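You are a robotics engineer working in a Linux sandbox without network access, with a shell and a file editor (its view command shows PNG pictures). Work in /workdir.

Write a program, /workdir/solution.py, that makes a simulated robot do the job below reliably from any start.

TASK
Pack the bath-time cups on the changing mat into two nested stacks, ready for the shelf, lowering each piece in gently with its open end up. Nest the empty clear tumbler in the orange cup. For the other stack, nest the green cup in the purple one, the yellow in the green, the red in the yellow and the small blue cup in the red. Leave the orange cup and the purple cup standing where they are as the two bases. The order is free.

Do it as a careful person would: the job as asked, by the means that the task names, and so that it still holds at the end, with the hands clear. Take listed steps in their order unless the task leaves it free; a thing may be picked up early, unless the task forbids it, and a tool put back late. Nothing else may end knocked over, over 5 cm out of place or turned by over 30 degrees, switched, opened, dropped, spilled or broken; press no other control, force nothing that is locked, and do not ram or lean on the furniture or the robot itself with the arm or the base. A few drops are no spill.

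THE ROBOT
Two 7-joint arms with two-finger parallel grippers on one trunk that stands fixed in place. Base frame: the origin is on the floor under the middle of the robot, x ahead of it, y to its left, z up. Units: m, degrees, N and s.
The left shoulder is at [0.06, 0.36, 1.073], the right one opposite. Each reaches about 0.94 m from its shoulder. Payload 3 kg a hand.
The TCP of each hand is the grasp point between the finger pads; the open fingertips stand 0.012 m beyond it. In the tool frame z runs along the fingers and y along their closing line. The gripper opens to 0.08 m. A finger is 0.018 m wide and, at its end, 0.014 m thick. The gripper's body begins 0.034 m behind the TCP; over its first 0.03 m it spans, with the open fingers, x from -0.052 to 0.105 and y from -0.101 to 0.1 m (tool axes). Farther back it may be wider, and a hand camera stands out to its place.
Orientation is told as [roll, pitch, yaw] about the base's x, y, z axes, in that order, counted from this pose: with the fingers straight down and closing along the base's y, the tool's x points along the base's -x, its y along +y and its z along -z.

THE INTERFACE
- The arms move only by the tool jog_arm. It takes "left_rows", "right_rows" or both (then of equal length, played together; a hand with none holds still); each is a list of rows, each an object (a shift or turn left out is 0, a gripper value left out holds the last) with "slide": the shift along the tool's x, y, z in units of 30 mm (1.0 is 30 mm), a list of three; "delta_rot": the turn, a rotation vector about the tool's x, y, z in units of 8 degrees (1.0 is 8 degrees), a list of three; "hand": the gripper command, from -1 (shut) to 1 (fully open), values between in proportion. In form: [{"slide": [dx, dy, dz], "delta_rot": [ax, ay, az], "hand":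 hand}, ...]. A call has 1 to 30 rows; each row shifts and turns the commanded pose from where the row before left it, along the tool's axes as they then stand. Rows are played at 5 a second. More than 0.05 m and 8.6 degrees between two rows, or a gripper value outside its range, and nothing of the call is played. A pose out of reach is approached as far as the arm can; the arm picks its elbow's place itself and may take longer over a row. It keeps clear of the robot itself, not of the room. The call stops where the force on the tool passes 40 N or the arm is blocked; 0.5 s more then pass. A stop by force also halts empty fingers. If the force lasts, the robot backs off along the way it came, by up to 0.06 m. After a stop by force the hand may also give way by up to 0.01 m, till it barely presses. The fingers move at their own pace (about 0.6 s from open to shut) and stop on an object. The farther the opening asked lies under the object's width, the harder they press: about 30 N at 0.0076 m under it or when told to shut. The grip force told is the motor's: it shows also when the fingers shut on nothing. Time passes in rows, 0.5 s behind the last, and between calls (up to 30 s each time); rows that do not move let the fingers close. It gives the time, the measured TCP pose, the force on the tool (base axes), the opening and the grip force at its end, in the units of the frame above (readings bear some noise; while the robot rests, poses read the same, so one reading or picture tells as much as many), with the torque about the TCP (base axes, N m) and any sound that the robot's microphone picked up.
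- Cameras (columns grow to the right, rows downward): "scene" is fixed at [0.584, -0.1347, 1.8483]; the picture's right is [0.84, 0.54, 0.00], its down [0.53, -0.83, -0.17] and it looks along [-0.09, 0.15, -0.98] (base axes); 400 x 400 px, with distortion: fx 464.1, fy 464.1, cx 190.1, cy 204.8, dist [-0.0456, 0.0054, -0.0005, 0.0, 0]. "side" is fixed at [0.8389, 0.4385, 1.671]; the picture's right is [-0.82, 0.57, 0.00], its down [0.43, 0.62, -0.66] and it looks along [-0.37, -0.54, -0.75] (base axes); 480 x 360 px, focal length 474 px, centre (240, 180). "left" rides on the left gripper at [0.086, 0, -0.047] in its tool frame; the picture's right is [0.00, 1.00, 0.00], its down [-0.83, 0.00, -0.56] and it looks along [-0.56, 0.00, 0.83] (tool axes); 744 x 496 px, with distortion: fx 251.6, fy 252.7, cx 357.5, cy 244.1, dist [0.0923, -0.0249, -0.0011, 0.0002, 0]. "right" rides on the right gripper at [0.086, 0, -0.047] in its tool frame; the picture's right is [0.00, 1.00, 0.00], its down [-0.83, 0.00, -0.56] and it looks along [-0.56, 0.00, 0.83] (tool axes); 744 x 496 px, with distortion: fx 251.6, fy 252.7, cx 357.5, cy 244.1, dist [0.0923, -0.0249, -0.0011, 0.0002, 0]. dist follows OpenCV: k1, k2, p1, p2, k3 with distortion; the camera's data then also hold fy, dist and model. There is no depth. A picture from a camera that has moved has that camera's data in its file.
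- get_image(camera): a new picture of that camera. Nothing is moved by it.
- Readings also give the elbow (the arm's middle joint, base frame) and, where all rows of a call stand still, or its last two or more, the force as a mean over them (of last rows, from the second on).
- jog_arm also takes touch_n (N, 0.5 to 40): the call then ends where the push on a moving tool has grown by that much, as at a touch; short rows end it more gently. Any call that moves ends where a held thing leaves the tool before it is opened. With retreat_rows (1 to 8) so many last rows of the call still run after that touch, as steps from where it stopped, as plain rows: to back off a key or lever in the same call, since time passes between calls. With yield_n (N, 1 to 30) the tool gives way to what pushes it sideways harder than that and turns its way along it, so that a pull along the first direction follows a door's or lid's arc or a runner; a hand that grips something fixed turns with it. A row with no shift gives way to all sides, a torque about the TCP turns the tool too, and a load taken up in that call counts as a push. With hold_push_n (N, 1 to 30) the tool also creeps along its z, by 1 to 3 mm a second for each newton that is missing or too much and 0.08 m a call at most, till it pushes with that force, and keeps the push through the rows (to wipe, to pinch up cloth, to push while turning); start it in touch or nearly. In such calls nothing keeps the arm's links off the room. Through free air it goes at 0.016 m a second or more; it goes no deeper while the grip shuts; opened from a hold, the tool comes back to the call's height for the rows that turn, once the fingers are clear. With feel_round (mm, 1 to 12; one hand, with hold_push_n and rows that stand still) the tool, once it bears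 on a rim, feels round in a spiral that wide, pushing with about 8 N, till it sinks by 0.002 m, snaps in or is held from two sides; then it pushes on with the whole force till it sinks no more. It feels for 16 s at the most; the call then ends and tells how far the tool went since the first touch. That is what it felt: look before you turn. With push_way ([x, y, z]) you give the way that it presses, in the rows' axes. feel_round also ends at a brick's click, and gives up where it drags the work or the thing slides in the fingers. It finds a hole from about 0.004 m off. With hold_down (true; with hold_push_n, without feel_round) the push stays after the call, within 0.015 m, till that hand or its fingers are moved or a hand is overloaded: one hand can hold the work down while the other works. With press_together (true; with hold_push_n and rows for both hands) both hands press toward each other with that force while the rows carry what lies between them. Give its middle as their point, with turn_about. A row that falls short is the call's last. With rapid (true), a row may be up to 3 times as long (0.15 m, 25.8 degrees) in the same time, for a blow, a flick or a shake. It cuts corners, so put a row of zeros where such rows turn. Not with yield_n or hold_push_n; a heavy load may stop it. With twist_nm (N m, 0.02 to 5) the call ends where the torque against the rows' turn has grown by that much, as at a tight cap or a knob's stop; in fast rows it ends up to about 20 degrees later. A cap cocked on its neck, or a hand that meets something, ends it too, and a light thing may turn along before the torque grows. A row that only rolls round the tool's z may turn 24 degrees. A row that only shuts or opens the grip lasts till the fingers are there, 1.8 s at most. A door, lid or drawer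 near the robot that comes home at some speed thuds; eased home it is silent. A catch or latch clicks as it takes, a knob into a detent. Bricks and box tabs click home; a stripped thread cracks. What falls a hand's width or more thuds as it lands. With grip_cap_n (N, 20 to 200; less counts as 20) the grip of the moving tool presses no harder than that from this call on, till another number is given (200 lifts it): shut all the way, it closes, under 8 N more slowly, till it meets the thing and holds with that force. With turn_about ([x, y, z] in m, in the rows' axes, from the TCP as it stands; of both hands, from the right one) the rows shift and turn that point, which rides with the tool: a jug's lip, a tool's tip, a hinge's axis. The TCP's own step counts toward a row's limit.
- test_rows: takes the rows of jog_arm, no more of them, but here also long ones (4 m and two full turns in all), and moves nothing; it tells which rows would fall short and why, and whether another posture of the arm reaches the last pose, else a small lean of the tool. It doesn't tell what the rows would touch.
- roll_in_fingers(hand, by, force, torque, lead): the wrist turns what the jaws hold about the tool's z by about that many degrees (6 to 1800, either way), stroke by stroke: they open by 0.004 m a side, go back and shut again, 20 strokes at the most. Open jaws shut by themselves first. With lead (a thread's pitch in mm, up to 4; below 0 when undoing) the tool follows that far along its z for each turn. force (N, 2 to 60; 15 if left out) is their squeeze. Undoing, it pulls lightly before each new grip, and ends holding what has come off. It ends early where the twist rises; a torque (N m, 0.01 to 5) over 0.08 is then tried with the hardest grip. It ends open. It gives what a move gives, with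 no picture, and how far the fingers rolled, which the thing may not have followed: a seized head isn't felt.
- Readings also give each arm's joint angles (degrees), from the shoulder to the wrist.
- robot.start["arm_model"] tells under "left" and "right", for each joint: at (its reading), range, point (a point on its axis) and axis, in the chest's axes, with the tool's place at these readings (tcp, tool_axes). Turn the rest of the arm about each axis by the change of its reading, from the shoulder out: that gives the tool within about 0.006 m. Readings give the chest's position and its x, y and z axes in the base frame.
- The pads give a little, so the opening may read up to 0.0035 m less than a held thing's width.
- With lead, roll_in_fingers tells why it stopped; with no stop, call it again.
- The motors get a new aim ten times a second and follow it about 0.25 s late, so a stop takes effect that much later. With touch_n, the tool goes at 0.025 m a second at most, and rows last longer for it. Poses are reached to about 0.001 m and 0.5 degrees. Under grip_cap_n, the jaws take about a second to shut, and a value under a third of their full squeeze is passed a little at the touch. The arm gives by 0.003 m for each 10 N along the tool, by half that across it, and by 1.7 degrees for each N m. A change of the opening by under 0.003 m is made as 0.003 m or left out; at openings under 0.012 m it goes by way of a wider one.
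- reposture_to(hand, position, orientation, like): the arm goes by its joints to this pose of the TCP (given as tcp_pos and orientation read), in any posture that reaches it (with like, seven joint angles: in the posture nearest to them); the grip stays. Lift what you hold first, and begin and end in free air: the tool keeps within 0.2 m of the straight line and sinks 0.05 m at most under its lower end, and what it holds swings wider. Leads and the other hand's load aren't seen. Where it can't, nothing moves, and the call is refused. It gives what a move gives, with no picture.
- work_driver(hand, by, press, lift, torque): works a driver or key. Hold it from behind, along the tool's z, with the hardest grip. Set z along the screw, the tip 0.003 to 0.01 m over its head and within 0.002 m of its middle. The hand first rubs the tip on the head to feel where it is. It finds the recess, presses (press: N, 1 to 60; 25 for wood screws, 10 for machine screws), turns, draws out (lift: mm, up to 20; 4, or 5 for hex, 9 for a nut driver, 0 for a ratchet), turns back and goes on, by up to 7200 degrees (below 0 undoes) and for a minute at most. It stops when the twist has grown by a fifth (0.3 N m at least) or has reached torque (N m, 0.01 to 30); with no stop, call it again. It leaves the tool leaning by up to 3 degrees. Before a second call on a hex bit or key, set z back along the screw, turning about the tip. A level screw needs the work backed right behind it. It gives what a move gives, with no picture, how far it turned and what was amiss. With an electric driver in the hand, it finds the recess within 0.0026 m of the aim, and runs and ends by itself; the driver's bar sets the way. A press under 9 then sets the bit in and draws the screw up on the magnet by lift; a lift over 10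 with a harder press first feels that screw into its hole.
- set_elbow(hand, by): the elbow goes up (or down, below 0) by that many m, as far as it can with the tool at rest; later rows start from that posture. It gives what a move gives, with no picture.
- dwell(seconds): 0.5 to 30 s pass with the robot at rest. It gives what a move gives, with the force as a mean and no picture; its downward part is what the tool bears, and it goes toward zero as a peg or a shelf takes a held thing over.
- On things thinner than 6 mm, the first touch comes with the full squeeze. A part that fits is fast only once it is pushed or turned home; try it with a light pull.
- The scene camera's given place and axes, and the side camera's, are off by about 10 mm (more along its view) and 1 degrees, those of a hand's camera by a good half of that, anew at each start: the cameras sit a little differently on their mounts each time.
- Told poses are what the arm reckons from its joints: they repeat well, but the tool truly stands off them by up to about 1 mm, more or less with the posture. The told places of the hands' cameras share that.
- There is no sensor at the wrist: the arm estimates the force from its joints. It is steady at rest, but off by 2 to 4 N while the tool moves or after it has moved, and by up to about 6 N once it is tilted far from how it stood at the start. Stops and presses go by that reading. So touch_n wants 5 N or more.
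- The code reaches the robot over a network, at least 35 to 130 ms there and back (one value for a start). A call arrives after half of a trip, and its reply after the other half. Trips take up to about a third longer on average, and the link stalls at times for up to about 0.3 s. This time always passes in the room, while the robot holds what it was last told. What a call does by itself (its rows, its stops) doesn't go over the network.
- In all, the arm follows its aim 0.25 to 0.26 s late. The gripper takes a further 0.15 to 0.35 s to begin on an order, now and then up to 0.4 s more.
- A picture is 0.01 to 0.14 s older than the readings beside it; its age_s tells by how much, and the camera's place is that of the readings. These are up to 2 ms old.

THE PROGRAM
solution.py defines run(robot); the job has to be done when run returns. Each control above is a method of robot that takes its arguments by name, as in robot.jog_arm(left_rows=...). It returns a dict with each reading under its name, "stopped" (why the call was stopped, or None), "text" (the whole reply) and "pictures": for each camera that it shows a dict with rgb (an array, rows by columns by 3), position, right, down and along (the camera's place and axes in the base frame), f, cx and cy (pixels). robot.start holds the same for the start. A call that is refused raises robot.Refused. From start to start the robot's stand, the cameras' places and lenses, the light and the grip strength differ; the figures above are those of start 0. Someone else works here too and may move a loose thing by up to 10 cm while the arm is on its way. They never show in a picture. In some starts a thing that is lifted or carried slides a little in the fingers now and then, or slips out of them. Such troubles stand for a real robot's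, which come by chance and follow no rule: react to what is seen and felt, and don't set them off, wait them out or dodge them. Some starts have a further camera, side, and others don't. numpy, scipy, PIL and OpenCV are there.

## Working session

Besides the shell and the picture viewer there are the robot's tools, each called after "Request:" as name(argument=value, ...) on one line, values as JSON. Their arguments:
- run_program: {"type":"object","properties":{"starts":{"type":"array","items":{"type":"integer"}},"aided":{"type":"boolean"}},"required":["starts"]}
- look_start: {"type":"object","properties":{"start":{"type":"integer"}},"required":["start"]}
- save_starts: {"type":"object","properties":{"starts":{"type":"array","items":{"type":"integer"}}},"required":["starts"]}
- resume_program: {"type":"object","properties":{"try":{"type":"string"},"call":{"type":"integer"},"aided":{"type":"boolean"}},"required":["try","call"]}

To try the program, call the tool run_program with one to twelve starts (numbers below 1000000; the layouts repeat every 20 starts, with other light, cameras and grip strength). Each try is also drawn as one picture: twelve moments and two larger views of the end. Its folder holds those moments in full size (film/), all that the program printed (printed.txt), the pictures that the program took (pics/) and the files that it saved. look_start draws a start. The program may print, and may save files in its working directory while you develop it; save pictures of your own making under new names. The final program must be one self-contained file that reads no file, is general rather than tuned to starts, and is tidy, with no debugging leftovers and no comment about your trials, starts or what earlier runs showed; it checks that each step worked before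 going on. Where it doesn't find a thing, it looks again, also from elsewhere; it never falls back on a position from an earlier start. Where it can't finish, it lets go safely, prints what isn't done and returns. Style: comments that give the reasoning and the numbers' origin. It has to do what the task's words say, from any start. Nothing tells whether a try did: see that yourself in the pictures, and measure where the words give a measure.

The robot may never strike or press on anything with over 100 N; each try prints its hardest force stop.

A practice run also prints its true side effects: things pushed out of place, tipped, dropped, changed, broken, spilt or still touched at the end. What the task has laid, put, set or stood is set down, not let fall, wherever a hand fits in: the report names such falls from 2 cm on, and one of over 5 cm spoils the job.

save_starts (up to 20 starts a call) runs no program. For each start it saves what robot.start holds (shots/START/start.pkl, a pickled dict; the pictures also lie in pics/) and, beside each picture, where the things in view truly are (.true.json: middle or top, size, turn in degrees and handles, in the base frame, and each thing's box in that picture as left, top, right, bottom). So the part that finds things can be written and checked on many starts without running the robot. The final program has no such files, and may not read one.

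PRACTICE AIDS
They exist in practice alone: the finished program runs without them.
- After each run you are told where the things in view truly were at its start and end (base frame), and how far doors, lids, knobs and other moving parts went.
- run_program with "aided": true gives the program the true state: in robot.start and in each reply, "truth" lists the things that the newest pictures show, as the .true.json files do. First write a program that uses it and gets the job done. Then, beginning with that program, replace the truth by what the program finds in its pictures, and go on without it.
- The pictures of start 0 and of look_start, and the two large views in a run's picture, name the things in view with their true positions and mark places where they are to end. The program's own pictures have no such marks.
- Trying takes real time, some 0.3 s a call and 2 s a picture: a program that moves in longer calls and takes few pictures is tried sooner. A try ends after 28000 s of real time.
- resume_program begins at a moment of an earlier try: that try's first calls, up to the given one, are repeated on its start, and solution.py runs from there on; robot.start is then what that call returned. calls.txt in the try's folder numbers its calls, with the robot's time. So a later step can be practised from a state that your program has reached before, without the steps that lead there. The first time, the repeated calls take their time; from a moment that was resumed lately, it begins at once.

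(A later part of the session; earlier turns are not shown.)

Request:
run_program(starts=[20,21,31,22,24,34,26,27,37,28,30,39])

```text
start 20: the program ran to its end; ended at 165 s after 135 calls; force stops 0; side effects: none; picture: runs/009_start20/film.png
truly, at the start (base frame, m): toothbrush glass middle [0.615, -0.148, 0.982], turned -45.0 degrees; stacking cup middle [0.742, 0.092, 0.949], turned -45.0 degrees; stacking cup middle [0.573, 0.064, 0.949], turned -45.0 degrees; stacking cup middle [0.658, 0.007, 0.949], turned -45.0 degrees; stacking cup middle [0.714, -0.077, 0.949], turned -45.0 degrees; stacking cup middle [0.509, -0.028, 0.949], turned -45.0 degrees; stacking cup middle [0.573, -0.078, 0.949], turned -45.0 degrees; changing mat middle [0.746, 0.1, 0.949], turned -42.0 degrees
truly, at the end (base frame, m): toothbrush glass middle [0.744, 0.092, 0.986], turned -45.0 degrees; stacking cup middle [0.742, 0.092, 0.949], turned -45.0 degrees; stacking cup middle [0.658, 0.007, 0.959], turned -25.0 degrees; stacking cup middle [0.658, 0.007, 0.949], turned -45.0 degrees; stacking cup middle [0.658, 0.007, 0.969], turned -45.0 degrees; stacking cup middle [0.658, 0.007, 0.978], turned -45.0 degrees; stacking cup middle [0.658, 0.007, 0.988], turned -45.0 degrees; changing mat middle [0.746, 0.1, 0.949], turned -42.0 degrees
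truly, parts that move: baby powder flip cap turns from 0 (shut) to 150 (open) degrees: -0 at the start, -0 to -0 on the way, -0 at the end; cold water stop valve handle turns from 0 (shut) to 90 (open) degrees: 90 at the start, 90 to 90 on the way, 90 at the end; baby lotion flip cap turns from 0 (shut) to 150 (open) degrees: -0 at the start, -0 to -0 on the way, -0 at the end
Both stacks are nested.

start 21: the program ran to its end; ended at 166 s after 143 calls; force stops 0; side effects: none; picture: runs/009_start21/film.png
truly, at the start (base frame, m): toothbrush glass middle [0.28, -0.49, 0.982], turned -90.0 degrees; stacking cup middle [0.54, -0.41, 0.949], turned -90.0 degrees; stacking cup middle [0.4, -0.31, 0.949], turned -90.0 degrees; stacking cup middle [0.42, -0.41, 0.949], turned -90.0 degrees; stacking cup middle [0.4, -0.51, 0.949], turned -90.0 degrees; stacking cup middle [0.29, -0.33, 0.949], turned -90.0 degrees; stacking cup middle [0.3, -0.41, 0.949], turned -90.0 degrees; water heater stop valve handle middle [0.603, -0.776, 1.231], turned to 90.0 degrees (shut 0.0, open 90.0); changing mat middle [0.548, -0.407, 0.949], turned -87.0 degrees; toothpaste dispenser tongue middle [0.892, -0.078, 1.206], slid to -0.0 (shut 0.0, open 0.016); baby powder flip cap middle [0.669, -0.7, 1.014], turned to -0.0 degrees (shut 0.0, open 150.0); lid middle [0.54, -0.782, 0.983], turned -90.0 degrees; face serum pump middle [0.881, 0.004, 1.083], slid to -0.0 (shut 0.0, open 0.014); cold water stop valve handle middle [0.651, -0.776, 1.023], turned to 90.0 degrees (shut 0.0, open 90.0)
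truly, at the end (base frame, m): toothbrush glass middle [0.543, -0.413, 0.986], turned -91.0 degrees; stacking cup middle [0.54, -0.41, 0.949], turned -90.0 degrees; stacking cup middle [0.421, -0.411, 0.959], turned -90.0 degrees; stacking cup middle [0.421, -0.411, 0.949], turned -90.0 degrees; stacking cup middle [0.421, -0.411, 0.969], turned -73.0 degrees; stacking cup middle [0.421, -0.411, 0.979], turned -89.0 degrees; stacking cup middle [0.421, -0.411, 0.988], turned -90.0 degrees; changing mat middle [0.548, -0.407, 0.949], turned -87.0 degrees; baby powder flip cap middle [0.669, -0.7, 1.014], turned to -0.0 degrees (shut 0.0, open 150.0); lid middle [0.54, -0.782, 0.983], turned -90.0 degrees
truly, parts that move: water heater stop valve handle turns from 0 (shut) to 90 (open) degrees: 90 at the start, 90 to 90 on the way, 90 at the end; toothpaste dispenser tongue slides from 0 (shut) to 16 (open) mm: -0 at the start, -0 to -0 on the way, -0 at the end; baby powder flip cap turns from 0 (shut) to 150 (open) degrees: -0 at the start, -0 to -0 on the way, -0 at the end; face serum pump slides from 0 (shut) to 14 (open) mm: -0 at the start, -0 to -0 on the way, -0 at the end; cold water stop valve handle turns from 0 (shut) to 90 (open) degrees: 90 at the start, 90 to 90 on the way, 90 at the end; basin tap lever turns from 0 (shut) to 22 (open) degrees: -0 at the start, -0 to -0 on the way, -0 at the end; basin tap heat collar turns from -45 (shut) to 45 (open) degrees: 0 at the start, 0 to 0 on the way, 0 at the end
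Both stacks are nested.

start 31: the program ran to its end; ended at 157 s after 141 calls; force stops 0; side effects: none; picture: runs/009_start31/film.png
truly, at the start (base frame, m): toothbrush glass middle [0.63, -0.09, 0.982], turned -90.0 degrees; stacking cup middle [0.89, -0.01, 0.949], turned -90.0 degrees; stacking cup middle [0.75, 0.09, 0.949], turned -90.0 degrees; stacking cup middle [0.77, -0.01, 0.949], turned -90.0 degrees; stacking cup middle [0.75, -0.11, 0.949], turned -90.0 degrees; stacking cup middle [0.64, 0.07, 0.949], turned -90.0 degrees; stacking cup middle [0.65, -0.01, 0.949], turned -90.0 degrees
truly, at the end (base frame, m): toothbrush glass middle [0.892, -0.007, 0.986], turned -86.0 degrees; stacking cup middle [0.89, -0.01, 0.949], turned -90.0 degrees; stacking cup middle [0.77, -0.01, 0.959], turned -151.0 degrees; stacking cup middle [0.77, -0.01, 0.949], turned -90.0 degrees; stacking cup middle [0.77, -0.01, 0.968], turned -111.0 degrees; stacking cup middle [0.77, -0.01, 0.978], turned -90.0 degrees; stacking cup middle [0.77, -0.009, 0.988], turned -93.0 degrees; wash corner light switch middle [0.336, -0.453, 1.12], turned to 7.0 degrees (shut -7.0, open 7.0); laundry light switch middle [0.336, -0.489, 1.12], turned to 7.0 degrees (shut -7.0, open 7.0); changing mat middle [0.898, -0.007, 0.949], turned -87.0 degrees
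truly, parts that move: washing machine start button slides from 0 (shut) to 2 (open) mm: -0 at the start, -0 to -0 on the way, -0 at the end; baby powder flip cap turns from 0 (shut) to 150 (open) degrees: -0 at the start, -0 to -0 on the way, -0 at the end; cold water stop valve handle turns from 0 (shut) to 90 (open) degrees: 90 at the start, 90 to 90 on the way, 90 at the end; water heater stop valve handle turns from 0 (shut) to 90 (open) degrees: 90 at the start, 90 to 90 on the way, 90 at the end; baby lotion flip cap turns from 0 (shut) to 150 (open) degrees: -0 at the start, -0 to -0 on the way, -0 at the end; wash corner light switch turns from -7 (shut) to 7 (open) degrees: 7 at the start, 7 to 7 on the way, 7 at the end; laundry light switch turns from -7 (shut) to 7 (open) degrees: 7 at the start, 7 to 7 on the way, 7 at the end
Both stacks are nested.

start 22: the program ran to its end; ended at 170 s after 135 calls; force stops 0; side effects: none; picture: runs/009_start22/film.png
truly, at the start (base frame, m): toothbrush glass middle [0.58, -0.113, 0.982], turned -45.0 degrees; stacking cup middle [0.707, 0.127, 0.949], turned -45.0 degrees; stacking cup middle [0.537, 0.099, 0.949], turned -45.0 degrees; stacking cup middle [0.622, 0.042, 0.949], turned -45.0 degrees; stacking cup middle [0.679, -0.042, 0.949], turned -45.0 degrees; stacking cup middle [0.474, 0.007, 0.949], turned -45.0 degrees; stacking cup middle [0.537, -0.042, 0.949], turned -45.0 degrees; toothpaste dispenser tongue middle [0.721, 0.611, 1.206], slid to -0.0 (shut 0.0, open 0.016); toothpaste tube middle [0.73, 0.62, 1.333], turned -45.0 degrees; wash corner light switch middle [0.629, -0.577, 1.12], turned to 7.0 degrees (shut -7.0, open 7.0); changing mat middle [0.711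, 0.135, 0.949], turned -42.0 degrees; bench light switch middle [0.937, -0.385, 1.2], turned to 7.0 degrees (shut -7.0, open 7.0); hair dryer middle [0.832, 0.588, 1.406], turned -45.0 degrees; hair dryer cord middle [0.863, 0.558, 1.439]; face serum pump middle [0.655, 0.661, 1.083], slid to -0.0 (shut 0.0, open 0.014); water heater control dial middle [0.814, -0.538, 1.368], turned to -30.0 degrees (shut -90.0, open 90.0)
truly, at the end (base frame, m): toothbrush glass middle [0.71, 0.127, 0.986], turned -45.0 degrees; stacking cup middle [0.707, 0.127, 0.949], turned -45.0 degrees; stacking cup middle [0.623, 0.043, 0.959], turned -44.0 degrees; stacking cup middle [0.623, 0.043, 0.949], turned -45.0 degrees; stacking cup middle [0.623, 0.043, 0.968], turned -45.0 degrees; stacking cup middle [0.623, 0.043, 0.978], turned -45.0 degrees; stacking cup middle [0.623, 0.043, 0.988], turned -45.0 degrees; changing mat middle [0.711, 0.135, 0.949], turned -42.0 degrees; wash corner light switch middle [0.629, -0.577, 1.12], turned to 7.0 degrees (shut -7.0, open 7.0); baby powder flip cap middle [1.004, 0.014, 1.014], turned to -0.0 degrees (shut 0.0, open 150.0)
truly, parts that move: toothpaste dispenser tongue slides from 0 (shut) to 16 (open) mm: -0 at the start, -0 to -0 on the way, -0 at the end; wash corner light switch turns from -7 (shut) to 7 (open) degrees: 7 at the start, 7 to 7 on the way, 7 at the end; bench light switch turns from -7 (shut) to 7 (open) degrees: 7 at the start, 7 to 7 on the way, 7 at the end; face serum pump slides from 0 (shut) to 14 (open) mm: -0 at the start, -0 to -0 on the way, -0 at the end; water heater control dial turns from -90 (shut) to 90 (open) degrees: -30 at the start, -30 to -30 on the way, -30 at the end; baby powder flip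 cap turns from 0 (shut) to 150 (open) degrees: -0 at the start, -0 to -0 on the way, -0 at the end; cold water stop valve handle turns from 0 (shut) to 90 (open) degrees: 90 at the start, 90 to 90 on the way, 90 at the end; baby lotion flip cap turns from 0 (shut) to 150 (open) degrees: -0 at the start, -0 to -0 on the way, -0 at the end
Both stacks are nested.

start 24: the program ran to its end; ended at 165 s after 141 calls; force stops 0; side effects: none; picture: runs/009_start24/film.png
truly, at the start (base frame, m): toothbrush glass middle [0.28, -0.49, 0.982], turned -90.0 degrees; stacking cup middle [0.54, -0.41, 0.949], turned -90.0 degrees; stacking cup middle [0.4, -0.31, 0.949], turned -90.0 degrees; stacking cup middle [0.42, -0.41, 0.949], turned -90.0 degrees; stacking cup middle [0.4, -0.51, 0.949], turned -90.0 degrees; stacking cup middle [0.29, -0.33, 0.949], turned -90.0 degrees; stacking cup middle [0.3, -0.41, 0.949], turned -90.0 degrees; water heater stop valve handle middle [0.603, -0.776, 1.231], turned to 90.0 degrees (shut 0.0, open 90.0); changing mat middle [0.548, -0.407, 0.949], turned -87.0 degrees; baby powder flip cap middle [0.669, -0.7, 1.014], turned to -0.0 degrees (shut 0.0, open 150.0); lid middle [0.54, -0.782, 0.983], turned -90.0 degrees; cold water stop valve handle middle [0.651, -0.776, 1.023], turned to 90.0 degrees (shut 0.0, open 90.0); face serum pump middle [0.881, 0.004, 1.083], slid to -0.0 (shut 0.0, open 0.014); basin tap lever middle [0.754, 0.258, 1.071], turned to -0.0 degrees (shut 0.0, open 22.0); barrier cream tub middle [0.54, -0.782, 0.94], turned -90.0 degrees; baby powder bottle middle [0.67, -0.7, 0.954], turned -90.0 degrees
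truly, at the end (base frame, m): toothbrush glass middle [0.543, -0.412, 0.986], turned -90.0 degrees; stacking cup middle [0.54, -0.41, 0.949], turned -90.0 degrees; stacking cup middle [0.421, -0.411, 0.959], turned -90.0 degrees; stacking cup middle [0.422, -0.411, 0.949], turned -90.0 degrees; stacking cup middle [0.422, -0.412, 0.968], turned -90.0 degrees; stacking cup middle [0.422, -0.412, 0.978], turned -90.0 degrees; stacking cup middle [0.422, -0.411, 0.988], turned -90.0 degrees; changing mat middle [0.548, -0.407, 0.949], turned -87.0 degrees; basin tap lever middle [0.754, 0.258, 1.071], turned to -0.0 degrees (shut 0.0, open 22.0); baby powder flip cap middle [0.669, -0.7, 1.014], turned to -0.0 degrees (shut 0.0, open 150.0); basin stopper middle [0.6, 0.283, 0.857], slid to 0.014 (shut 0.0, open 0.014); basin tap heat collar middle [0.765, 0.258, 1.047], turned to 0.0 degrees (shut -45.0, open 45.0); lid middle [0.54, -0.782, 0.983], turned -90.0 degrees; baby powder bottle middle [0.67, -0.7, 0.954], turned -90.0 degrees
truly, parts that move: water heater stop valve handle turns from 0 (shut) to 90 (open) degrees: 90 at the start, 90 to 90 on the way, 90 at the end; baby powder flip cap turns from 0 (shut) to 150 (open) degrees: -0 at the start, -0 to -0 on the way, -0 at the end; cold water stop valve handle turns from 0 (shut) to 90 (open) degrees: 90 at the start, 90 to 90 on the way, 90 at the end; face serum pump slides from 0 (shut) to 14 (open) mm: -0 at the start, -0 to -0 on the way, -0 at the end; basin tap lever turns from 0 (shut) to 22 (open) degrees: -0 at the start, -0 to -0 on the way, -0 at the end; basin tap heat collar turns from -45 (shut) to 45 (open) degrees: 0 at the start, 0 to 0 on the way, 0 at the end; basin stopper slides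 from 0 (shut) to 14 (open) mm: 14 at the start, 14 to 14 on the way, 14 at the end; baby lotion flip cap turns from 0 (shut) to 150 (open) degrees: -0 at the start, -0 to -0 on the way, -0 at the end
Both stacks are nested.

start 34: the program ran to its end; ended at 528 s after 464 calls; force stops 0; side effects: tooth glass tipped; picture: runs/009_start34/film.png
truly, at the start (base frame, m): toothbrush glass middle [0.63, -0.09, 0.982], turned -90.0 degrees; stacking cup middle [0.89, -0.01, 0.949], turned -90.0 degrees; stacking cup middle [0.75, 0.09, 0.949], turned -90.0 degrees; stacking cup middle [0.77, -0.01, 0.949], turned -90.0 degrees; stacking cup middle [0.75, -0.11, 0.949], turned -90.0 degrees; stacking cup middle [0.64, 0.07, 0.949], turned -90.0 degrees; stacking cup middle [0.65, -0.01, 0.949], turned -90.0 degrees
truly, at the end (base frame, m): toothbrush glass middle [-0.346, -0.566, 0.029], turned -49.0 degrees; stacking cup middle [0.89, -0.01, 0.949], turned -90.0 degrees; stacking cup middle [0.77, -0.01, 0.959], turned -140.0 degrees; stacking cup middle [0.77, -0.01, 0.949], turned -90.0 degrees; stacking cup middle [0.77, -0.01, 0.969], turned -103.0 degrees; stacking cup middle [0.77, -0.009, 0.978], turned -74.0 degrees; stacking cup middle [0.77, -0.009, 0.988], turned -97.0 degrees; wash corner light switch middle [0.337, -0.453, 1.12], turned to 7.0 degrees (shut -7.0, open 7.0); laundry light switch middle [0.337, -0.489, 1.12], turned to 7.0 degrees (shut -7.0, open 7.0); changing mat middle [0.898, -0.007, 0.949], turned -87.0 degrees
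truly, parts that move: baby powder flip cap turns from 0 (shut) to 150 (open) degrees: -0 at the start, -0 to -0 on the way, -0 at the end; cold water stop valve handle turns from 0 (shut) to 90 (open) degrees: 90 at the start, 90 to 90 on the way, 90 at the end; baby lotion flip cap turns from 0 (shut) to 150 (open) degrees: -0 at the start, -0 to -0 on the way, -0 at the end; wash corner light switch turns from -7 (shut) to 7 (open) degrees: 7 at the start, 7 to 7 on the way, 7 at the end; laundry light switch turns from -7 (shut) to 7 (open) degrees: 7 at the start, 7 to 7 on the way, 7 at the end
the hand didn't arrive: stopped in row 5 (left hand): the held thing left the tool; the commanded pose is now the measured one
the tumbler piece is not in the fingers
the tumbler piece is not to be found standing on the mat
the tumbler piece is not to be found standing on the mat
the tumbler piece is not to be found standing on the mat
the tumbler piece is not to be found standing on the mat
the tumbler piece is not to be found standing on the mat
the tumbler piece is not to be found standing on the mat
the tumbler piece is not to be found standing on the mat
the tumbler piece is not to be found standing on the mat
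the tumbler piece is not to be found standing on the mat
Not done: tumbler in orange.

start 26: the program ran to its end; ended at 161 s after 135 calls; force stops 0; side effects: none; picture: runs/009_start26/film.png
truly, at the start (base frame, m): toothbrush glass middle [0.615, -0.148, 0.982], turned -45.0 degrees; stacking cup middle [0.742, 0.092, 0.949], turned -45.0 degrees; stacking cup middle [0.573, 0.064, 0.949], turned -45.0 degrees; stacking cup middle [0.658, 0.007, 0.949], turned -45.0 degrees; stacking cup middle [0.714, -0.077, 0.949], turned -45.0 degrees; stacking cup middle [0.509, -0.028, 0.949], turned -45.0 degrees; stacking cup middle [0.573, -0.078, 0.949], turned -45.0 degrees; changing mat middle [0.746, 0.1, 0.949], turned -42.0 degrees; toothpaste dispenser tongue middle [0.756, 0.576, 1.206], slid to -0.0 (shut 0.0, open 0.016); wash corner light switch middle [0.665, -0.612, 1.12], turned to 7.0 degrees (shut -7.0, open 7.0); face serum pump middle [0.69, 0.626, 1.083], slid to -0.0 (shut 0.0, open 0.014)
truly, at the end (base frame, m): toothbrush glass middle [0.741, 0.094, 0.986], turned -45.0 degrees; stacking cup middle [0.742, 0.092, 0.949], turned -45.0 degrees; stacking cup middle [0.658, 0.007, 0.959], turned -26.0 degrees; stacking cup middle [0.658, 0.007, 0.949], turned -45.0 degrees; stacking cup middle [0.658, 0.007, 0.969], turned -44.0 degrees; stacking cup middle [0.658, 0.007, 0.979], turned -44.0 degrees; stacking cup middle [0.658, 0.007, 0.989], turned -45.0 degrees; changing mat middle [0.746, 0.1, 0.949], turned -42.0 degrees
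truly, parts that move: toothpaste dispenser tongue slides from 0 (shut) to 16 (open) mm: -0 at the start, -0 to -0 on the way, -0 at the end; wash corner light switch turns from -7 (shut) to 7 (open) degrees: 7 at the start, 7 to 7 on the way, 7 at the end; face serum pump slides from 0 (shut) to 14 (open) mm: -0 at the start, -0 to -0 on the way, -0 at the end; baby powder flip cap turns from 0 (shut) to 150 (open) degrees: -0 at the start, -0 to -0 on the way, -0 at the end; washing machine start button slides from 0 (shut) to 2 (open) mm: -0 at the start, -0 to -0 on the way, -0 at the end; cold water stop valve handle turns from 0 (shut) to 90 (open) degrees: 90 at the start, 90 to 90 on the way, 90 at the end; baby lotion flip cap turns from 0 (shut) to 150 (open) degrees: -0 at the start, -0 to -0 on the way, -0 at the end; water heater stop valve handle turns from 0 (shut) to 90 (open) degrees: 90 at the start, 90 to 90 on the way, 90 at the end
Both stacks are nested.

start 27: the program ran to its end; ended at 172 s after 136 calls; force stops 0; side effects: none; picture: runs/009_start27/film.png
truly, at the start (base frame, m): toothbrush glass middle [0.28, -0.49, 0.982], turned -90.0 degrees; stacking cup middle [0.54, -0.41, 0.949], turned -90.0 degrees; stacking cup middle [0.4, -0.31, 0.949], turned -90.0 degrees; stacking cup middle [0.42, -0.41, 0.949], turned -90.0 degrees; stacking cup middle [0.4, -0.51, 0.949], turned -90.0 degrees; stacking cup middle [0.29, -0.33, 0.949], turned -90.0 degrees; stacking cup middle [0.3, -0.41, 0.949], turned -90.0 degrees; changing mat middle [0.548, -0.407, 0.949], turned -87.0 degrees; lid middle [0.54, -0.782, 0.983], turned -90.0 degrees; cold water stop valve handle middle [0.651, -0.776, 1.023],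 turned to 90.0 degrees (shut 0.0, open 90.0); baby powder bottle middle [0.67, -0.7, 0.954], turned -90.0 degrees; barrier cream tub middle [0.54, -0.782, 0.94], turned -90.0 degrees; face serum pump middle [0.881, 0.004, 1.083], slid to -0.0 (shut 0.0, open 0.014)
truly, at the end (base frame, m): toothbrush glass middle [0.543, -0.413, 0.986], turned -90.0 degrees; stacking cup middle [0.54, -0.41, 0.949], turned -90.0 degrees; stacking cup middle [0.42, -0.41, 0.959], turned -90.0 degrees; stacking cup middle [0.42, -0.41, 0.949], turned -90.0 degrees; stacking cup middle [0.42, -0.41, 0.969], turned -90.0 degrees; stacking cup middle [0.42, -0.411, 0.978], turned -89.0 degrees; stacking cup middle [0.42, -0.411, 0.988], turned -91.0 degrees; changing mat middle [0.548, -0.407, 0.949], turned -87.0 degrees; basin tap lever middle [0.754, 0.258, 1.071], turned to -0.0 degrees (shut 0.0, open 22.0); lid middle [0.54, -0.782, 0.983], turned -90.0 degrees; basin stopper middle [0.6, 0.283, 0.857], slid to 0.014 (shut 0.0, open 0.014); basin tap heat collar middle [0.765, 0.258, 1.047], turned to 0.0 degrees (shut -45.0, open 45.0)
truly, parts that move: cold water stop valve handle turns from 0 (shut) to 90 (open) degrees: 90 at the start, 90 to 90 on the way, 90 at the end; face serum pump slides from 0 (shut) to 14 (open) mm: -0 at the start, -0 to -0 on the way, -0 at the end; basin tap lever turns from 0 (shut) to 22 (open) degrees: -0 at the start, -0 to -0 on the way, -0 at the end; basin tap heat collar turns from -45 (shut) to 45 (open) degrees: 0 at the start, 0 to 0 on the way, 0 at the end; basin stopper slides from 0 (shut) to 14 (open) mm: 14 at the start, 14 to 14 on the way, 14 at the end
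Both stacks are nested.

start 37: the program ran to its end; ended at 168 s after 140 calls; force stops 0; side effects: none; picture: runs/009_start37/film.png
truly, at the start (base frame, m): toothbrush glass middle [0.63, -0.09, 0.982], turned -90.0 degrees; stacking cup middle [0.89, -0.01, 0.949], turned -90.0 degrees; stacking cup middle [0.75, 0.09, 0.949], turned -90.0 degrees; stacking cup middle [0.77, -0.01, 0.949], turned -90.0 degrees; stacking cup middle [0.75, -0.11, 0.949], turned -90.0 degrees; stacking cup middle [0.64, 0.07, 0.949], turned -90.0 degrees; stacking cup middle [0.65, -0.01, 0.949], turned -90.0 degrees
truly, at the end (base frame, m): toothbrush glass middle [0.891, -0.01, 0.986], turned -85.0 degrees; stacking cup middle [0.89, -0.01, 0.949], turned -90.0 degrees; stacking cup middle [0.77, -0.01, 0.959], turned -151.0 degrees; stacking cup middle [0.77, -0.01, 0.949], turned -90.0 degrees; stacking cup middle [0.77, -0.01, 0.968], turned -110.0 degrees; stacking cup middle [0.769, -0.01, 0.978], turned -81.0 degrees; stacking cup middle [0.769, -0.01, 0.988], turned -90.0 degrees; wash corner light switch middle [0.336, -0.453, 1.12], turned to 7.0 degrees (shut -7.0, open 7.0); laundry light switch middle [0.336, -0.489, 1.12], turned to 7.0 degrees (shut -7.0, open 7.0); changing mat middle [0.898, -0.007, 0.949], turned -87.0 degrees
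truly, parts that move: washing machine start button slides from 0 (shut) to 2 (open) mm: -0 at the start, -0 to -0 on the way, -0 at the end; baby powder flip cap turns from 0 (shut) to 150 (open) degrees: -0 at the start, -0 to -0 on the way, -0 at the end; cold water stop valve handle turns from 0 (shut) to 90 (open) degrees: 90 at the start, 90 to 90 on the way, 90 at the end; water heater stop valve handle turns from 0 (shut) to 90 (open) degrees: 90 at the start, 90 to 90 on the way, 90 at the end; baby lotion flip cap turns from 0 (shut) to 150 (open) degrees: -0 at the start, -0 to -0 on the way, -0 at the end; wash corner light switch turns from -7 (shut) to 7 (open) degrees: 7 at the start, 7 to 7 on the way, 7 at the end; laundry light switch turns from -7 (shut) to 7 (open) degrees: 7 at the start, 7 to 7 on the way, 7 at the end
Both stacks are nested.

start 28: the program ran to its end; ended at 161 s after 135 calls; force stops 0; side effects: none; picture: runs/009_start28/film.png
truly, at the start (base frame, m): toothbrush glass middle [0.58, -0.113, 0.982], turned -45.0 degrees; stacking cup middle [0.707, 0.127, 0.949], turned -45.0 degrees; stacking cup middle [0.537, 0.099, 0.949], turned -45.0 degrees; stacking cup middle [0.622, 0.042, 0.949], turned -45.0 degrees; stacking cup middle [0.679, -0.042, 0.949], turned -45.0 degrees; stacking cup middle [0.474, 0.007, 0.949], turned -45.0 degrees; stacking cup middle [0.537, -0.042, 0.949], turned -45.0 degrees; changing mat middle [0.711, 0.135, 0.949], turned -42.0 degrees; washing machine cord middle [0.987, 0.47, 1.222]
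truly, at the end (base frame, m): toothbrush glass middle [0.709, 0.126, 0.986], turned -45.0 degrees; stacking cup middle [0.707, 0.127, 0.949], turned -45.0 degrees; stacking cup middle [0.623, 0.042, 0.959], turned -45.0 degrees; stacking cup middle [0.623, 0.043, 0.949], turned -45.0 degrees; stacking cup middle [0.623, 0.042, 0.969], turned -46.0 degrees; stacking cup middle [0.623, 0.043, 0.978], turned -44.0 degrees; stacking cup middle [0.623, 0.043, 0.988], turned -45.0 degrees; changing mat middle [0.711, 0.135, 0.949], turned -42.0 degrees; baby powder flip cap middle [1.004, 0.014, 1.014], turned to -0.0 degrees (shut 0.0, open 150.0); wash corner light switch middle [0.629, -0.577, 1.12], turned to 7.0 degrees (shut -7.0, open 7.0)
truly, parts that move: baby powder flip cap turns from 0 (shut) to 150 (open) degrees: -0 at the start, -0 to -0 on the way, -0 at the end; wash corner light switch turns from -7 (shut) to 7 (open) degrees: 7 at the start, 7 to 7 on the way, 7 at the end; cold water stop valve handle turns from 0 (shut) to 90 (open) degrees: 90 at the start, 90 to 90 on the way, 90 at the end; baby lotion flip cap turns from 0 (shut) to 150 (open) degrees: -0 at the start, -0 to -0 on the way, -0 at the end
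Both stacks are nested.

start 30: the program ran to its end; ended at 210 s after 171 calls; force stops 0; side effects: none; picture: runs/009_start30/film.png
truly, at the start (base frame, m): toothbrush glass middle [0.28, -0.49, 0.982], turned -90.0 degrees; stacking cup middle [0.54, -0.41, 0.949], turned -90.0 degrees; stacking cup middle [0.4, -0.31, 0.949], turned -90.0 degrees; stacking cup middle [0.42, -0.41, 0.949], turned -90.0 degrees; stacking cup middle [0.4, -0.51, 0.949], turned -90.0 degrees; stacking cup middle [0.29, -0.33, 0.949], turned -90.0 degrees; stacking cup middle [0.3, -0.41, 0.949], turned -90.0 degrees; changing mat middle [0.548, -0.407, 0.949], turned -87.0 degrees; face serum pump middle [0.881, 0.005, 1.083], slid to -0.0 (shut 0.0, open 0.014); basin tap lever middle [0.754, 0.258, 1.071], turned to -0.0 degrees (shut 0.0, open 22.0); lid middle [0.54, -0.782, 0.983], turned -90.0 degrees; basin tap heat collar middle [0.765, 0.258, 1.047], turned to 0.0 degrees (shut -45.0, open 45.0)
truly, at the end (base frame, m): toothbrush glass middle [0.553, -0.413, 0.986], turned -91.0 degrees; stacking cup middle [0.549, -0.411, 0.949], turned -91.0 degrees; stacking cup middle [0.425, -0.405, 0.958], turned -89.0 degrees; stacking cup middle [0.424, -0.406, 0.949], turned -88.0 degrees; stacking cup middle [0.426, -0.405, 0.966], turned -88.0 degrees; stacking cup middle [0.426, -0.404, 0.973], turned -88.0 degrees; stacking cup middle [0.427, -0.404, 0.984], turned -86.0 degrees; changing mat middle [0.548, -0.407, 0.949], turned -87.0 degrees; basin tap lever middle [0.754, 0.258, 1.071], turned to -0.0 degrees (shut 0.0, open 22.0); basin stopper middle [0.6, 0.283, 0.857], slid to 0.014 (shut 0.0, open 0.014); patterned hand towel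 middle [0.53, 0.65, 1.201], its own corners [[0.404, 0.651, 1.012], [0.661, 0.637, 1.016], [0.655, 0.644, 1.045], [0.405, 0.656, 1.049]], 5% lying open; basin tap heat collar middle [0.765, 0.258, 1.047], turned to 0.0 degrees (shut -45.0, open 45.0); lid middle [0.54, -0.782, 0.983], turned -90.0 degrees
truly, parts that move: face serum pump slides from 0 (shut) to 14 (open) mm: -0 at the start, -0 to -0 on the way, -0 at the end; basin tap lever turns from 0 (shut) to 22 (open) degrees: -0 at the start, -0 to -0 on the way, -0 at the end; basin tap heat collar turns from -45 (shut) to 45 (open) degrees: 0 at the start, 0 to 0 on the way, 0 at the end; basin stopper slides from 0 (shut) to 14 (open) mm: 14 at the start, 14 to 14 on the way, 14 at the end; baby powder flip cap turns from 0 (shut) to 150 (open) degrees: -0 at the start, -0 to -0 on the way, -0 at the end; cold water stop valve handle turns from 0 (shut) to 90 (open) degrees: 90 at the start, 90 to 90 on the way, 90 at the end
the blue piece doesn't sit in the red cup
Both stacks are nested.

start 39: the program ran to its end; ended at 167 s after 142 calls; force stops 0; side effects: none; picture: runs/009_start39/film.png
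truly, at the start (base frame, m): toothbrush glass middle [0.58, -0.113, 0.982], turned -45.0 degrees; stacking cup middle [0.707, 0.127, 0.949], turned -45.0 degrees; stacking cup middle [0.537, 0.099, 0.949], turned -45.0 degrees; stacking cup middle [0.622, 0.042, 0.949], turned -45.0 degrees; stacking cup middle [0.679, -0.042, 0.949], turned -45.0 degrees; stacking cup middle [0.474, 0.007, 0.949], turned -45.0 degrees; stacking cup middle [0.537, -0.042, 0.949], turned -45.0 degrees; wash corner light switch middle [0.629, -0.577, 1.12], turned to 7.0 degrees (shut -7.0, open 7.0); changing mat middle [0.711, 0.135, 0.949], turned -42.0 degrees
truly, at the end (base frame, m): toothbrush glass middle [0.708, 0.126, 0.986], turned -45.0 degrees; stacking cup middle [0.707, 0.127, 0.949], turned -45.0 degrees; stacking cup middle [0.623, 0.043, 0.959], turned -56.0 degrees; stacking cup middle [0.623, 0.043, 0.949], turned -45.0 degrees; stacking cup middle [0.624, 0.043, 0.969], turned -37.0 degrees; stacking cup middle [0.624, 0.043, 0.978], turned -45.0 degrees; stacking cup middle [0.624, 0.042, 0.988], turned -45.0 degrees; changing mat middle [0.711, 0.135, 0.949], turned -42.0 degrees; baby powder flip cap middle [1.004, 0.014, 1.014], turned to -0.0 degrees (shut 0.0, open 150.0); water heater stop valve handle middle [1.011, -0.087, 1.231], turned to 90.0 degrees (shut 0.0, open 90.0)
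truly, parts that move: wash corner light switch turns from -7 (shut) to 7 (open) degrees: 7 at the start, 7 to 7 on the way, 7 at the end; baby powder flip cap turns from 0 (shut) to 150 (open) degrees: -0 at the start, -0 to -0 on the way, -0 at the end; water heater stop valve handle turns from 0 (shut) to 90 (open) degrees: 90 at the start, 90 to 90 on the way, 90 at the end; cold water stop valve handle turns from 0 (shut) to 90 (open) degrees: 90 at the start, 90 to 90 on the way, 90 at the end; baby lotion flip cap turns from 0 (shut) to 150 (open) degrees: -0 at the start, -0 to -0 on the way, -0 at the end
Both stacks are nested.
```

```bash
cd /workdir && grep -n "" runs/009_start34/log.txt | cut -c1-260 | sed -n 1,75p
```

```text
1: take_bearings []
2: handiest_arm []
3:   ->  (3.2s)
4: bring_in [ ]
5:   feel_to [ <S [0.4602, -0.1531, 1.2336] h-0 t-0> 0.0050]
6:     jog 4.9 1 <S [0.4602, -0.153, 1.2336] h-0 t-0> gap 0.0799 0.1 E [0.027, -0.356, 1.398] F [0.1, -0.1, 0.0]  
7:     -> 0.0001 (0.0s)
8:   feel_to [ <S [0.3601, -0.2499, 1.2336] h0 t0> 0.0050]
9:     jog 11.1 28 <S [0.36, -0.251, 1.2336] h-0 t-0> gap 0.0799 0.1 E [-0.09, -0.3959, 1.361] F [1.5, 0.2, 1.5]  
10:     -> 0.0011 (0.0s)
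11:   jog 11.8 1 <S [0.6045, 0.2668, 1.252] h-0 t-0> gap 0.0799 0.1 E [0.1361, 0.346, 1.39] F [0.1, 0.8, 0.6]  
12:   survey [ [0.7356, 0.0066, 0.9353] 0]
13:     jog 15.2 14 <S [0.6928, 0.0575, 1.1208] h-78 t-10> gap 0.0799 0.1 E [0.2889, 0.263, 1.284] F [-0.3, 1.8, 0.5]  
14:     look 0
15:     jog 17.9 10 <S [0.6331, 0.0607, 1.1205] h-28 t10> gap 0.0799 0.0 E [0.1862, 0.3068, 1.37] F [0.0, 1.2, -0.3]  
16:     look 1
17:     jog 20.9 12 <S [0.6676, 0.0252, 1.1221] h32 t-15> gap 0.0799 0.0 E [0.2861, 0.268, 1.29] F [-0.7, 0.2, 0.4]  
18:     look 2
19:     jog 23.6 10 <S [0.6044, 0.0774, 1.1541] h-17 t-25> gap 0.0799 0.0 E [0.2812, 0.2732, 1.2971] F [0.2, -1.5, 1.4]  
20:     look 3
21:     -> [view view view view] (0.2s)
22:   calibrate 
23:     -> [[-0.0059, 0.0035, 0.0053, -0.0006, 0.0021, -0.0015] -0.0058] (1.1s)
24:   -> [view view view view] (1.3s)
25: find_tumbler 
26:   -> [<tumbler [0.6296, -0.0904, 0.9295] lean 0> 0.3503] (1.8s)
27: see_to [ tumbler]
28:   hover [ tumbler]
29:     jog 30.8 14 <S [0.589, -0.0563, 1.069] h-40 t55> gap 0.0799 0.1 E [0.1811, 0.2719, 1.3628] F [-2.6, 1.8, -0.6]  
30:     jog 31.5 1 <S [0.5893, -0.0558, 1.0691] h-40 t55> gap 0.0799 0.0 E [0.1811, 0.2719, 1.3628] F [-3.4, -0.5, 0.6]  
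31:     -> [<S [0.6296, -0.0904, 1.0325] h-40 t55> <S [0.8898, -0.0106, 1.0375] h-40 t55>] (0.2s)
32:   track [ tumbler]
33:     look 4
34:     find_tumbler 
35:       -> [<tumbler [0.6236, -0.0959, 0.9295] lean 0> 0.1492] (0.1s)
36:     find_tumbler 
37:       -> [<tumbler [0.5811, -0.0739, 0.9295] lean 0> 0.3423] (0.1s)
38:     -> [-0.0485, 0.0165, 0.0] (0.3s)
39:   hover [ tumbler]
40:     jog 33.4 4 <S [0.5397, -0.0392, 1.069] h-40 t55> gap 0.0799 0.1 E [0.1449, 0.285, 1.3791] F [-2.1, 0.5, 1.7]  
41:     jog 34.1 1 <S [0.5397, -0.0393, 1.0689] h-40 t55> gap 0.0799 0.1 E [0.1449, 0.285, 1.3791] F [-1.7, 0.3, 2.7]  
42:     -> [<S [0.5811, -0.0739, 1.0325] h-40 t55> <S [0.89, -0.0106, 1.0375] h-40 t55>] (0.2s)
43:   track [ tumbler]
44:     look 5
45:     find_tumbler 
46:       -> [<tumbler [0.5846, -0.0764, 0.9295] lean 0> 0.2953] (0.1s)
47:     find_tumbler 
48:       -> [<tumbler [0.5846, -0.0764, 0.9295] lean 0> 0.2953] (0.1s)
49:     -> [0.0035, -0.0025, 0.0] (0.3s)
50:   feel_to [ <S [0.5591, -0.055, 1.0558] h-40 t55> 0.0050]
51:     jog 36.2 6 <S [0.5599, -0.0551, 1.0568] h-40 t55> gap 0.0799 0.0 E [0.165, 0.2669, 1.3681] F [-1.6, 0.4, 1.7]  
52:     -> 0.0013 (0.0s)
53:   track [ tumbler]
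54:     look 6
55:     find_tumbler 
56:       -> [<tumbler [0.5821, -0.0744, 0.9295] lean 0> 0.3360] (0.1s)
57:     find_tumbler 
58:       -> [<tumbler [0.5821, -0.0744, 0.9295] lean 0> 0.3360] (0.1s)
59:     -> [-0.0025, 0.002, 0.0] (0.3s)
60:   feel_to [ <S [0.5821, -0.0744, 1.0325] h-40 t55> 0.0040]
61:     jog 39.1 10 <S [0.5822, -0.0741, 1.0318] h-40 t55> gap 0.0799 0.1 E [0.1899, 0.2428, 1.349] F [-3.0, 1.2, 1.4]  
62:     -> 0.0008 (0.0s)
63:   track [ tumbler]
64:     look 7
65:     find_tumbler 
66:       -> [<tumbler [0.5816, -0.0739, 0.9295] lean 0> 0.3395] (0.1s)
67:     find_tumbler 
68:       -> [<tumbler [0.5816, -0.0739, 0.9295] lean 0> 0.3395] (0.1s)
69:     -> [-0.0005, 0.0005, 0.0] (0.3s)
70:   take [ tumbler]
71:     jog 41.0 1 <S [0.5822, -0.074, 1.0321] h-40 t55> gap 0.063 17.8 E [0.1899, 0.2428, 1.349] F [-3.0, 1.1, 0.9]  
72:     hold [ <tumbler [0.5816, -0.0739, 0.9295] lean 0>]
73:     jog 42.2 3 <S [0.5821, -0.074, 1.0567] h-40 t55> gap 0.063 17.8 E [0.1811, 0.2549, 1.3578] F [-1.4, 2.6, -1.5]  
74:     look_at_load []
75:       look 8
```

View /workdir/runs/009_start34/film.png

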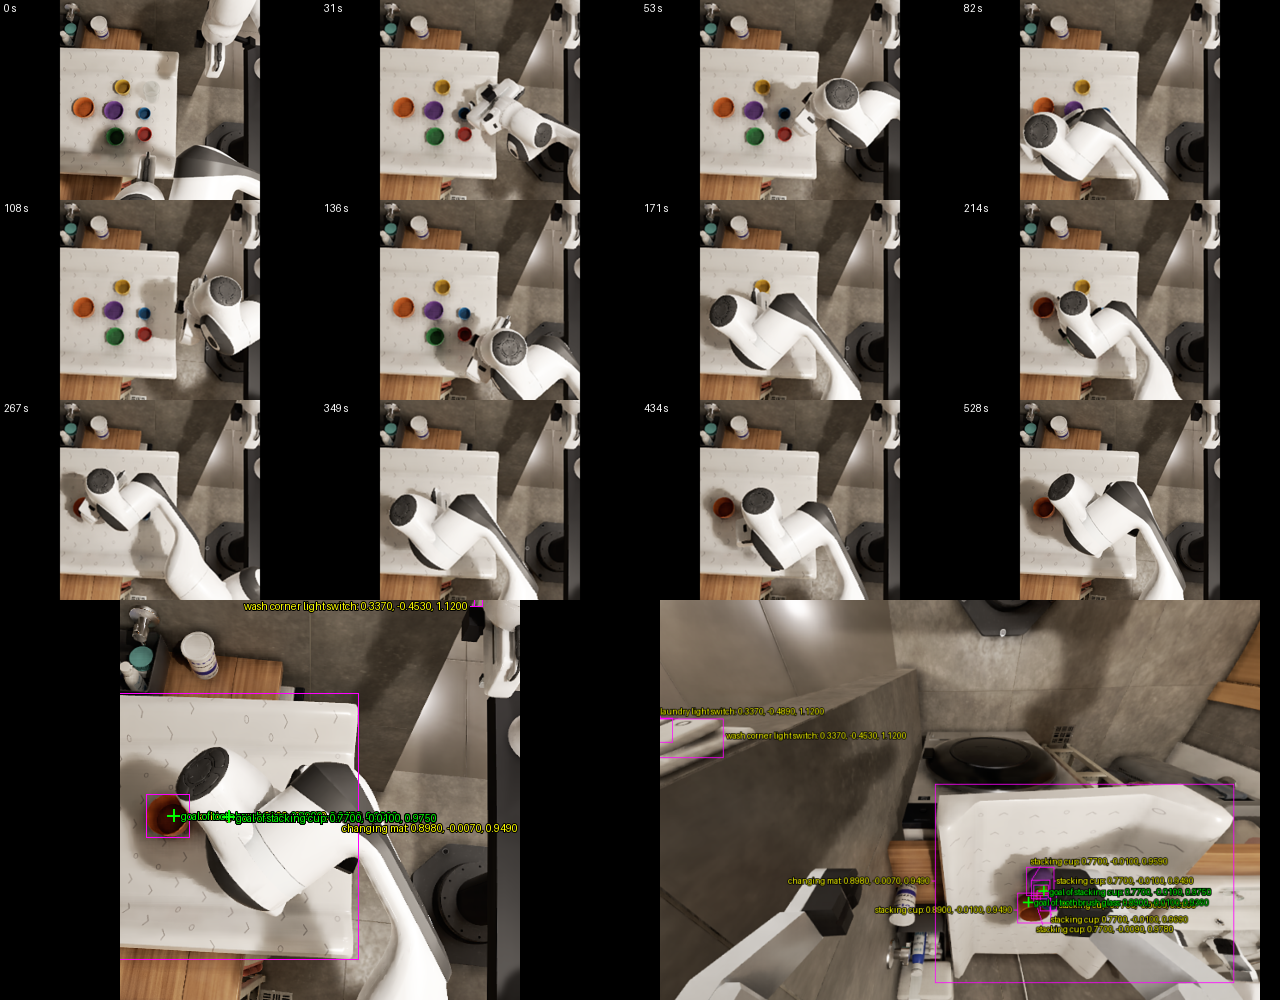

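```bash
cd /workdir && grep -n "" runs/009_start34/log.txt | cut -c1-300 | sed -n 75,100p; ls runs/009_start34/pics | head -20; ls runs/009_start34/film; sed -n 20,45p runs/009_start34/calls.txt | cut -c1-200
```

```text
75:       look 8
76:       find_held_tumbler 
77:         -> [<tumbler [0.5813, -0.0738, 0.9541] lean 0> 0.2814] (0.3s)
78:       hold [ <tumbler [0.5813, -0.0738, 0.9541] lean 0>]
79:       -> [view [blue orange purple]] (0.4s)
80:   lower_in [ tumbler -40]
81:     jog 44.1 19 <S [0.6375, -0.0629, 1.0875] h-40 t55> gap 0.0542 0.0 E [0.2149, 0.285, 1.351] F [-4.6, 0.3, 1.7] stopped in row 5 (left hand): the held thing left the tool; the commanded pose is now the measured one 
82:     !! Trouble("the hand didn't arrive: stopped in row 5 (left hand): the held thing left the tool; the commanded pose is now the measured one")
83:   clear_hand []
84:     jog 45.4 3 <S [0.6371, -0.0625, 1.1298] h-40 t55> gap 0.0162 0.0 E [0.202, 0.3, 1.3611] F [-3.7, 0.6, -0.8]  ['heard: thud, thud']
85:     jog 47.3 1 <S [0.6369, -0.0627, 1.1293] h-40 t55> gap 0.0799 0.1 E [0.202, 0.3, 1.3611] F [-2.9, -1.0, -1.0]  
86:   seek [ tumbler [0.6375, -0.0629, 1.0875]]
87:     survey [ [0.6375, -0.0629, 0.9295] 0]
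88:       jog 50.7 14 <S [0.635, -0.0299, 1.1157] h-86 t-10> gap 0.0799 0.0 E [0.2929, 0.262, 1.2799] F [1.1, -0.9, -0.2]  
89:       look 9
90:       jog 53.4 10 <S [0.544, 0.0055, 1.1136] h-36 t10> gap 0.0799 0.1 E [0.1411, 0.3131, 1.386] F [-2.4, -0.8, 0.1]  
91:       look 10
92:       jog 56.5 12 <S [0.6061, -0.0574, 1.1171] h24 t-15> gap 0.0799 0.1 E [0.2899, 0.2729, 1.2882] F [-1.2, -0.6, 0.5]  
93:       look 11
94:       jog 59.1 10 <S [0.55, 0.0019, 1.1481] h-26 t-25> gap 0.0799 0.1 E [0.2852, 0.278, 1.2948] F [-1.4, 1.1, -1.1]  
95:       look 12
96:       -> [view view view view] (0.2s)
97:     find_in_outer [ tumbler [view view view view]]
98:       find_tumbler 
99:         -> [<tumbler [0.8849, -0.0101, 0.9345] lean 0> 0.0440] (0.4s)
100:       -> False (0.4s)
000_left.json
000_left.png
000_right.json
000_right.png
000_scene.json
000_scene.png
000_side.json
000_side.png
007_left.json
007_left.png
011_left.json
011_left.png
014_left.json
014_left.png
018_left.json
018_left.png
024_left.json
024_left.png
029_left.json
029_left.png
00_0s.png
01_31s.png
02_53s.png
03_82s.png
04_108s.png
05_136s.png
06_171s.png
07_214s.png
08_267s.png
09_349s.png
10_434s.png
11_528s.png
20 31.5 s get_image
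21 32.0 s test_rows
22 32.1 s test_rows
23 33.4 s jog_arm
24 34.1 s jog_arm
25 34.2 s get_image
26 36.2 s jog_arm
27 36.3 s get_image
28 39.1 s jog_arm
29 39.2 s get_image
30 41.0 s jog_arm
31 42.2 s jog_arm
32 42.2 s get_image
33 42.7 s test_rows
34 44.1 s jog_arm
35 45.4 s jog_arm
36 47.3 s jog_arm
37 47.4 s test_rows
38 50.7 s jog_arm
39 50.8 s get_image
40 50.9 s test_rows
41 53.4 s jog_arm
42 53.4 s get_image
43 53.5 s test_rows
44 56.5 s jog_arm
45 56.5 s get_image
```

```bash
cd /workdir && grep -n "" runs/009_start30/log.txt | cut -c1-230 | grep -v "find_tumbler\|look [0-9]" | sed -n 20,260p | awk 'NR<0 || 1' | grep -n "see_to\|hold\|feel_to\|!!\|touch\|stopped\|find_in_outer\|-> True\|-> False" | cut -c1-260
```

```text
3:27: see_to [ tumbler]
12:39:   feel_to [ <S [0.2896, -0.4947, 1.0545] h-30 t-15> 0.0050]
19:49:   feel_to [ <S [0.281, -0.4909, 1.0151] h-30 t-15> 0.0040]
28:61:     hold [ <tumbler [0.2805, -0.4899, 0.9286] lean 0>]
33:67:       hold [ <tumbler [0.2784, -0.4894, 0.9549] lean 0>]
40:75:       hold [ <tumbler [0.5422, -0.4103, 0.9861] lean 2>]
43:78:     feel_to [ <S [0.5437, -0.412, 1.0211] h-30 t-15> 0.0030]
49:85:       hold [ <tumbler [0.5447, -0.4106, 0.9335] lean 0>]
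55:92:   find_in_outer [ tumbler [view]]
57:95:     -> True (0.1s)
58:96: see_to [ green]
65:104:   feel_to [ <S [0.4012, -0.31, 0.9876] h50 t0> 0.0050]
70:110:   feel_to [ <S [0.4011, -0.3098, 0.9666] h50 t0> 0.0040]
77:118:     hold [ <green [0.401, -0.3096, 0.9286] lean 0>]
80:122:       hold [ <green [0.4015, -0.3105, 0.954] lean 2>]
85:128:       hold [ <green [0.4216, -0.411, 0.9883] lean 0>]
88:131:     feel_to [ <S [0.4215, -0.4086, 0.9822] h50 t-0> 0.0030]
92:136:       hold [ <green [0.4214, -0.4101, 0.9442] lean 1>]
98:143:   find_in_outer [ green [view]]
99:144:     -> True (0.0s)
100:145: see_to [ yellow]
107:153:   feel_to [ <S [0.4014, -0.5097, 0.9876] h-40 t0> 0.0050]
112:159:   feel_to [ <S [0.4013, -0.5097, 0.9666] h-40 t0> 0.0040]
119:167:     hold [ <yellow [0.4012, -0.5096, 0.9286] lean 0>]
122:171:       hold [ <yellow [0.4009, -0.5095, 0.954] lean 1>]
127:177:       hold [ <yellow [0.4216, -0.4084, 0.9989] lean 1>]
130:180:     feel_to [ <S [0.4216, -0.41, 0.9921] h-40 t-0> 0.0030]
134:185:       hold [ <yellow [0.4222, -0.4101, 0.9545] lean 1>]
140:192:   find_in_outer [ yellow [view]]
141:193:     -> True (0.0s)
142:194: see_to [ red]
149:202:   feel_to [ <S [0.3007, -0.3357, 0.9903] h-30 t-25> 0.0050]
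154:208:   feel_to [ <S [0.2909, -0.3299, 0.9666] h-30 t-25> 0.0040]
161:216:     hold [ <red [0.291, -0.3299, 0.9286] lean 0>]
164:220:       hold [ <red [0.2917, -0.3301, 0.9527] lean 1>]
169:226:       hold [ <red [0.4201, -0.4083, 1.0106] lean 1>]
172:229:     feel_to [ <S [0.4207, -0.4089, 1.0048] h-30 t-25> 0.0030]
176:234:       hold [ <red [0.4208, -0.4085, 0.9671] lean 1>]
182:241:   find_in_outer [ red [view]]
183:242:     -> True (0.0s)
184:243: see_to [ blue]
191:251:   feel_to [ <S [0.3098, -0.4114, 0.99] h-10 t-20> 0.0050]
196:257:   feel_to [ <S [0.3012, -0.4097, 0.9666] h-10 t-20> 0.0040]
203:265:     hold [ <blue [0.301, -0.4098, 0.9286] lean 0>]
206:269:       hold [ <blue [0.3, -0.4092, 0.9548] lean 1>]
211:275:       hold [ <blue [0.4237, -0.4079, 1.0174] lean 3>]
214:278:     feel_to [ <S [0.4252, -0.4089, 1.0145] h-10 t-20> 0.0030]
215:279:       jog 155.5 11 <S [0.4252, -0.4089, 1.0205] h-10 t-20> gap 0.0461 17.8 E [0.056, -0.364, 1.4] F [0.8, 1.8, 2.4] stopped in row 11 (right hand): the force on the tool changed by as much as was asked; the commanded pose now
218:283:       hold [ <blue [0.4345, -0.4063, 0.9869] lean 16>]
222:288:       hold [ <blue [0.4345, -0.4096, 1.0174] lean 6>]
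225:291:     feel_to [ <S [0.4312, -0.4111, 1.0151] h-10 t-39> 0.0030]
229:296:       hold [ <blue [0.4235, -0.4143, 0.9847] lean 16>]
233:301:       hold [ <blue [0.426, -0.4046, 1.0192] lean 11>]
236:304:     feel_to [ <S [0.4359, -0.405, 1.0151] h-10 t-39> 0.0030]
240:309:       hold [ <blue [0.4303, -0.4084, 0.9841] lean 15>]
```

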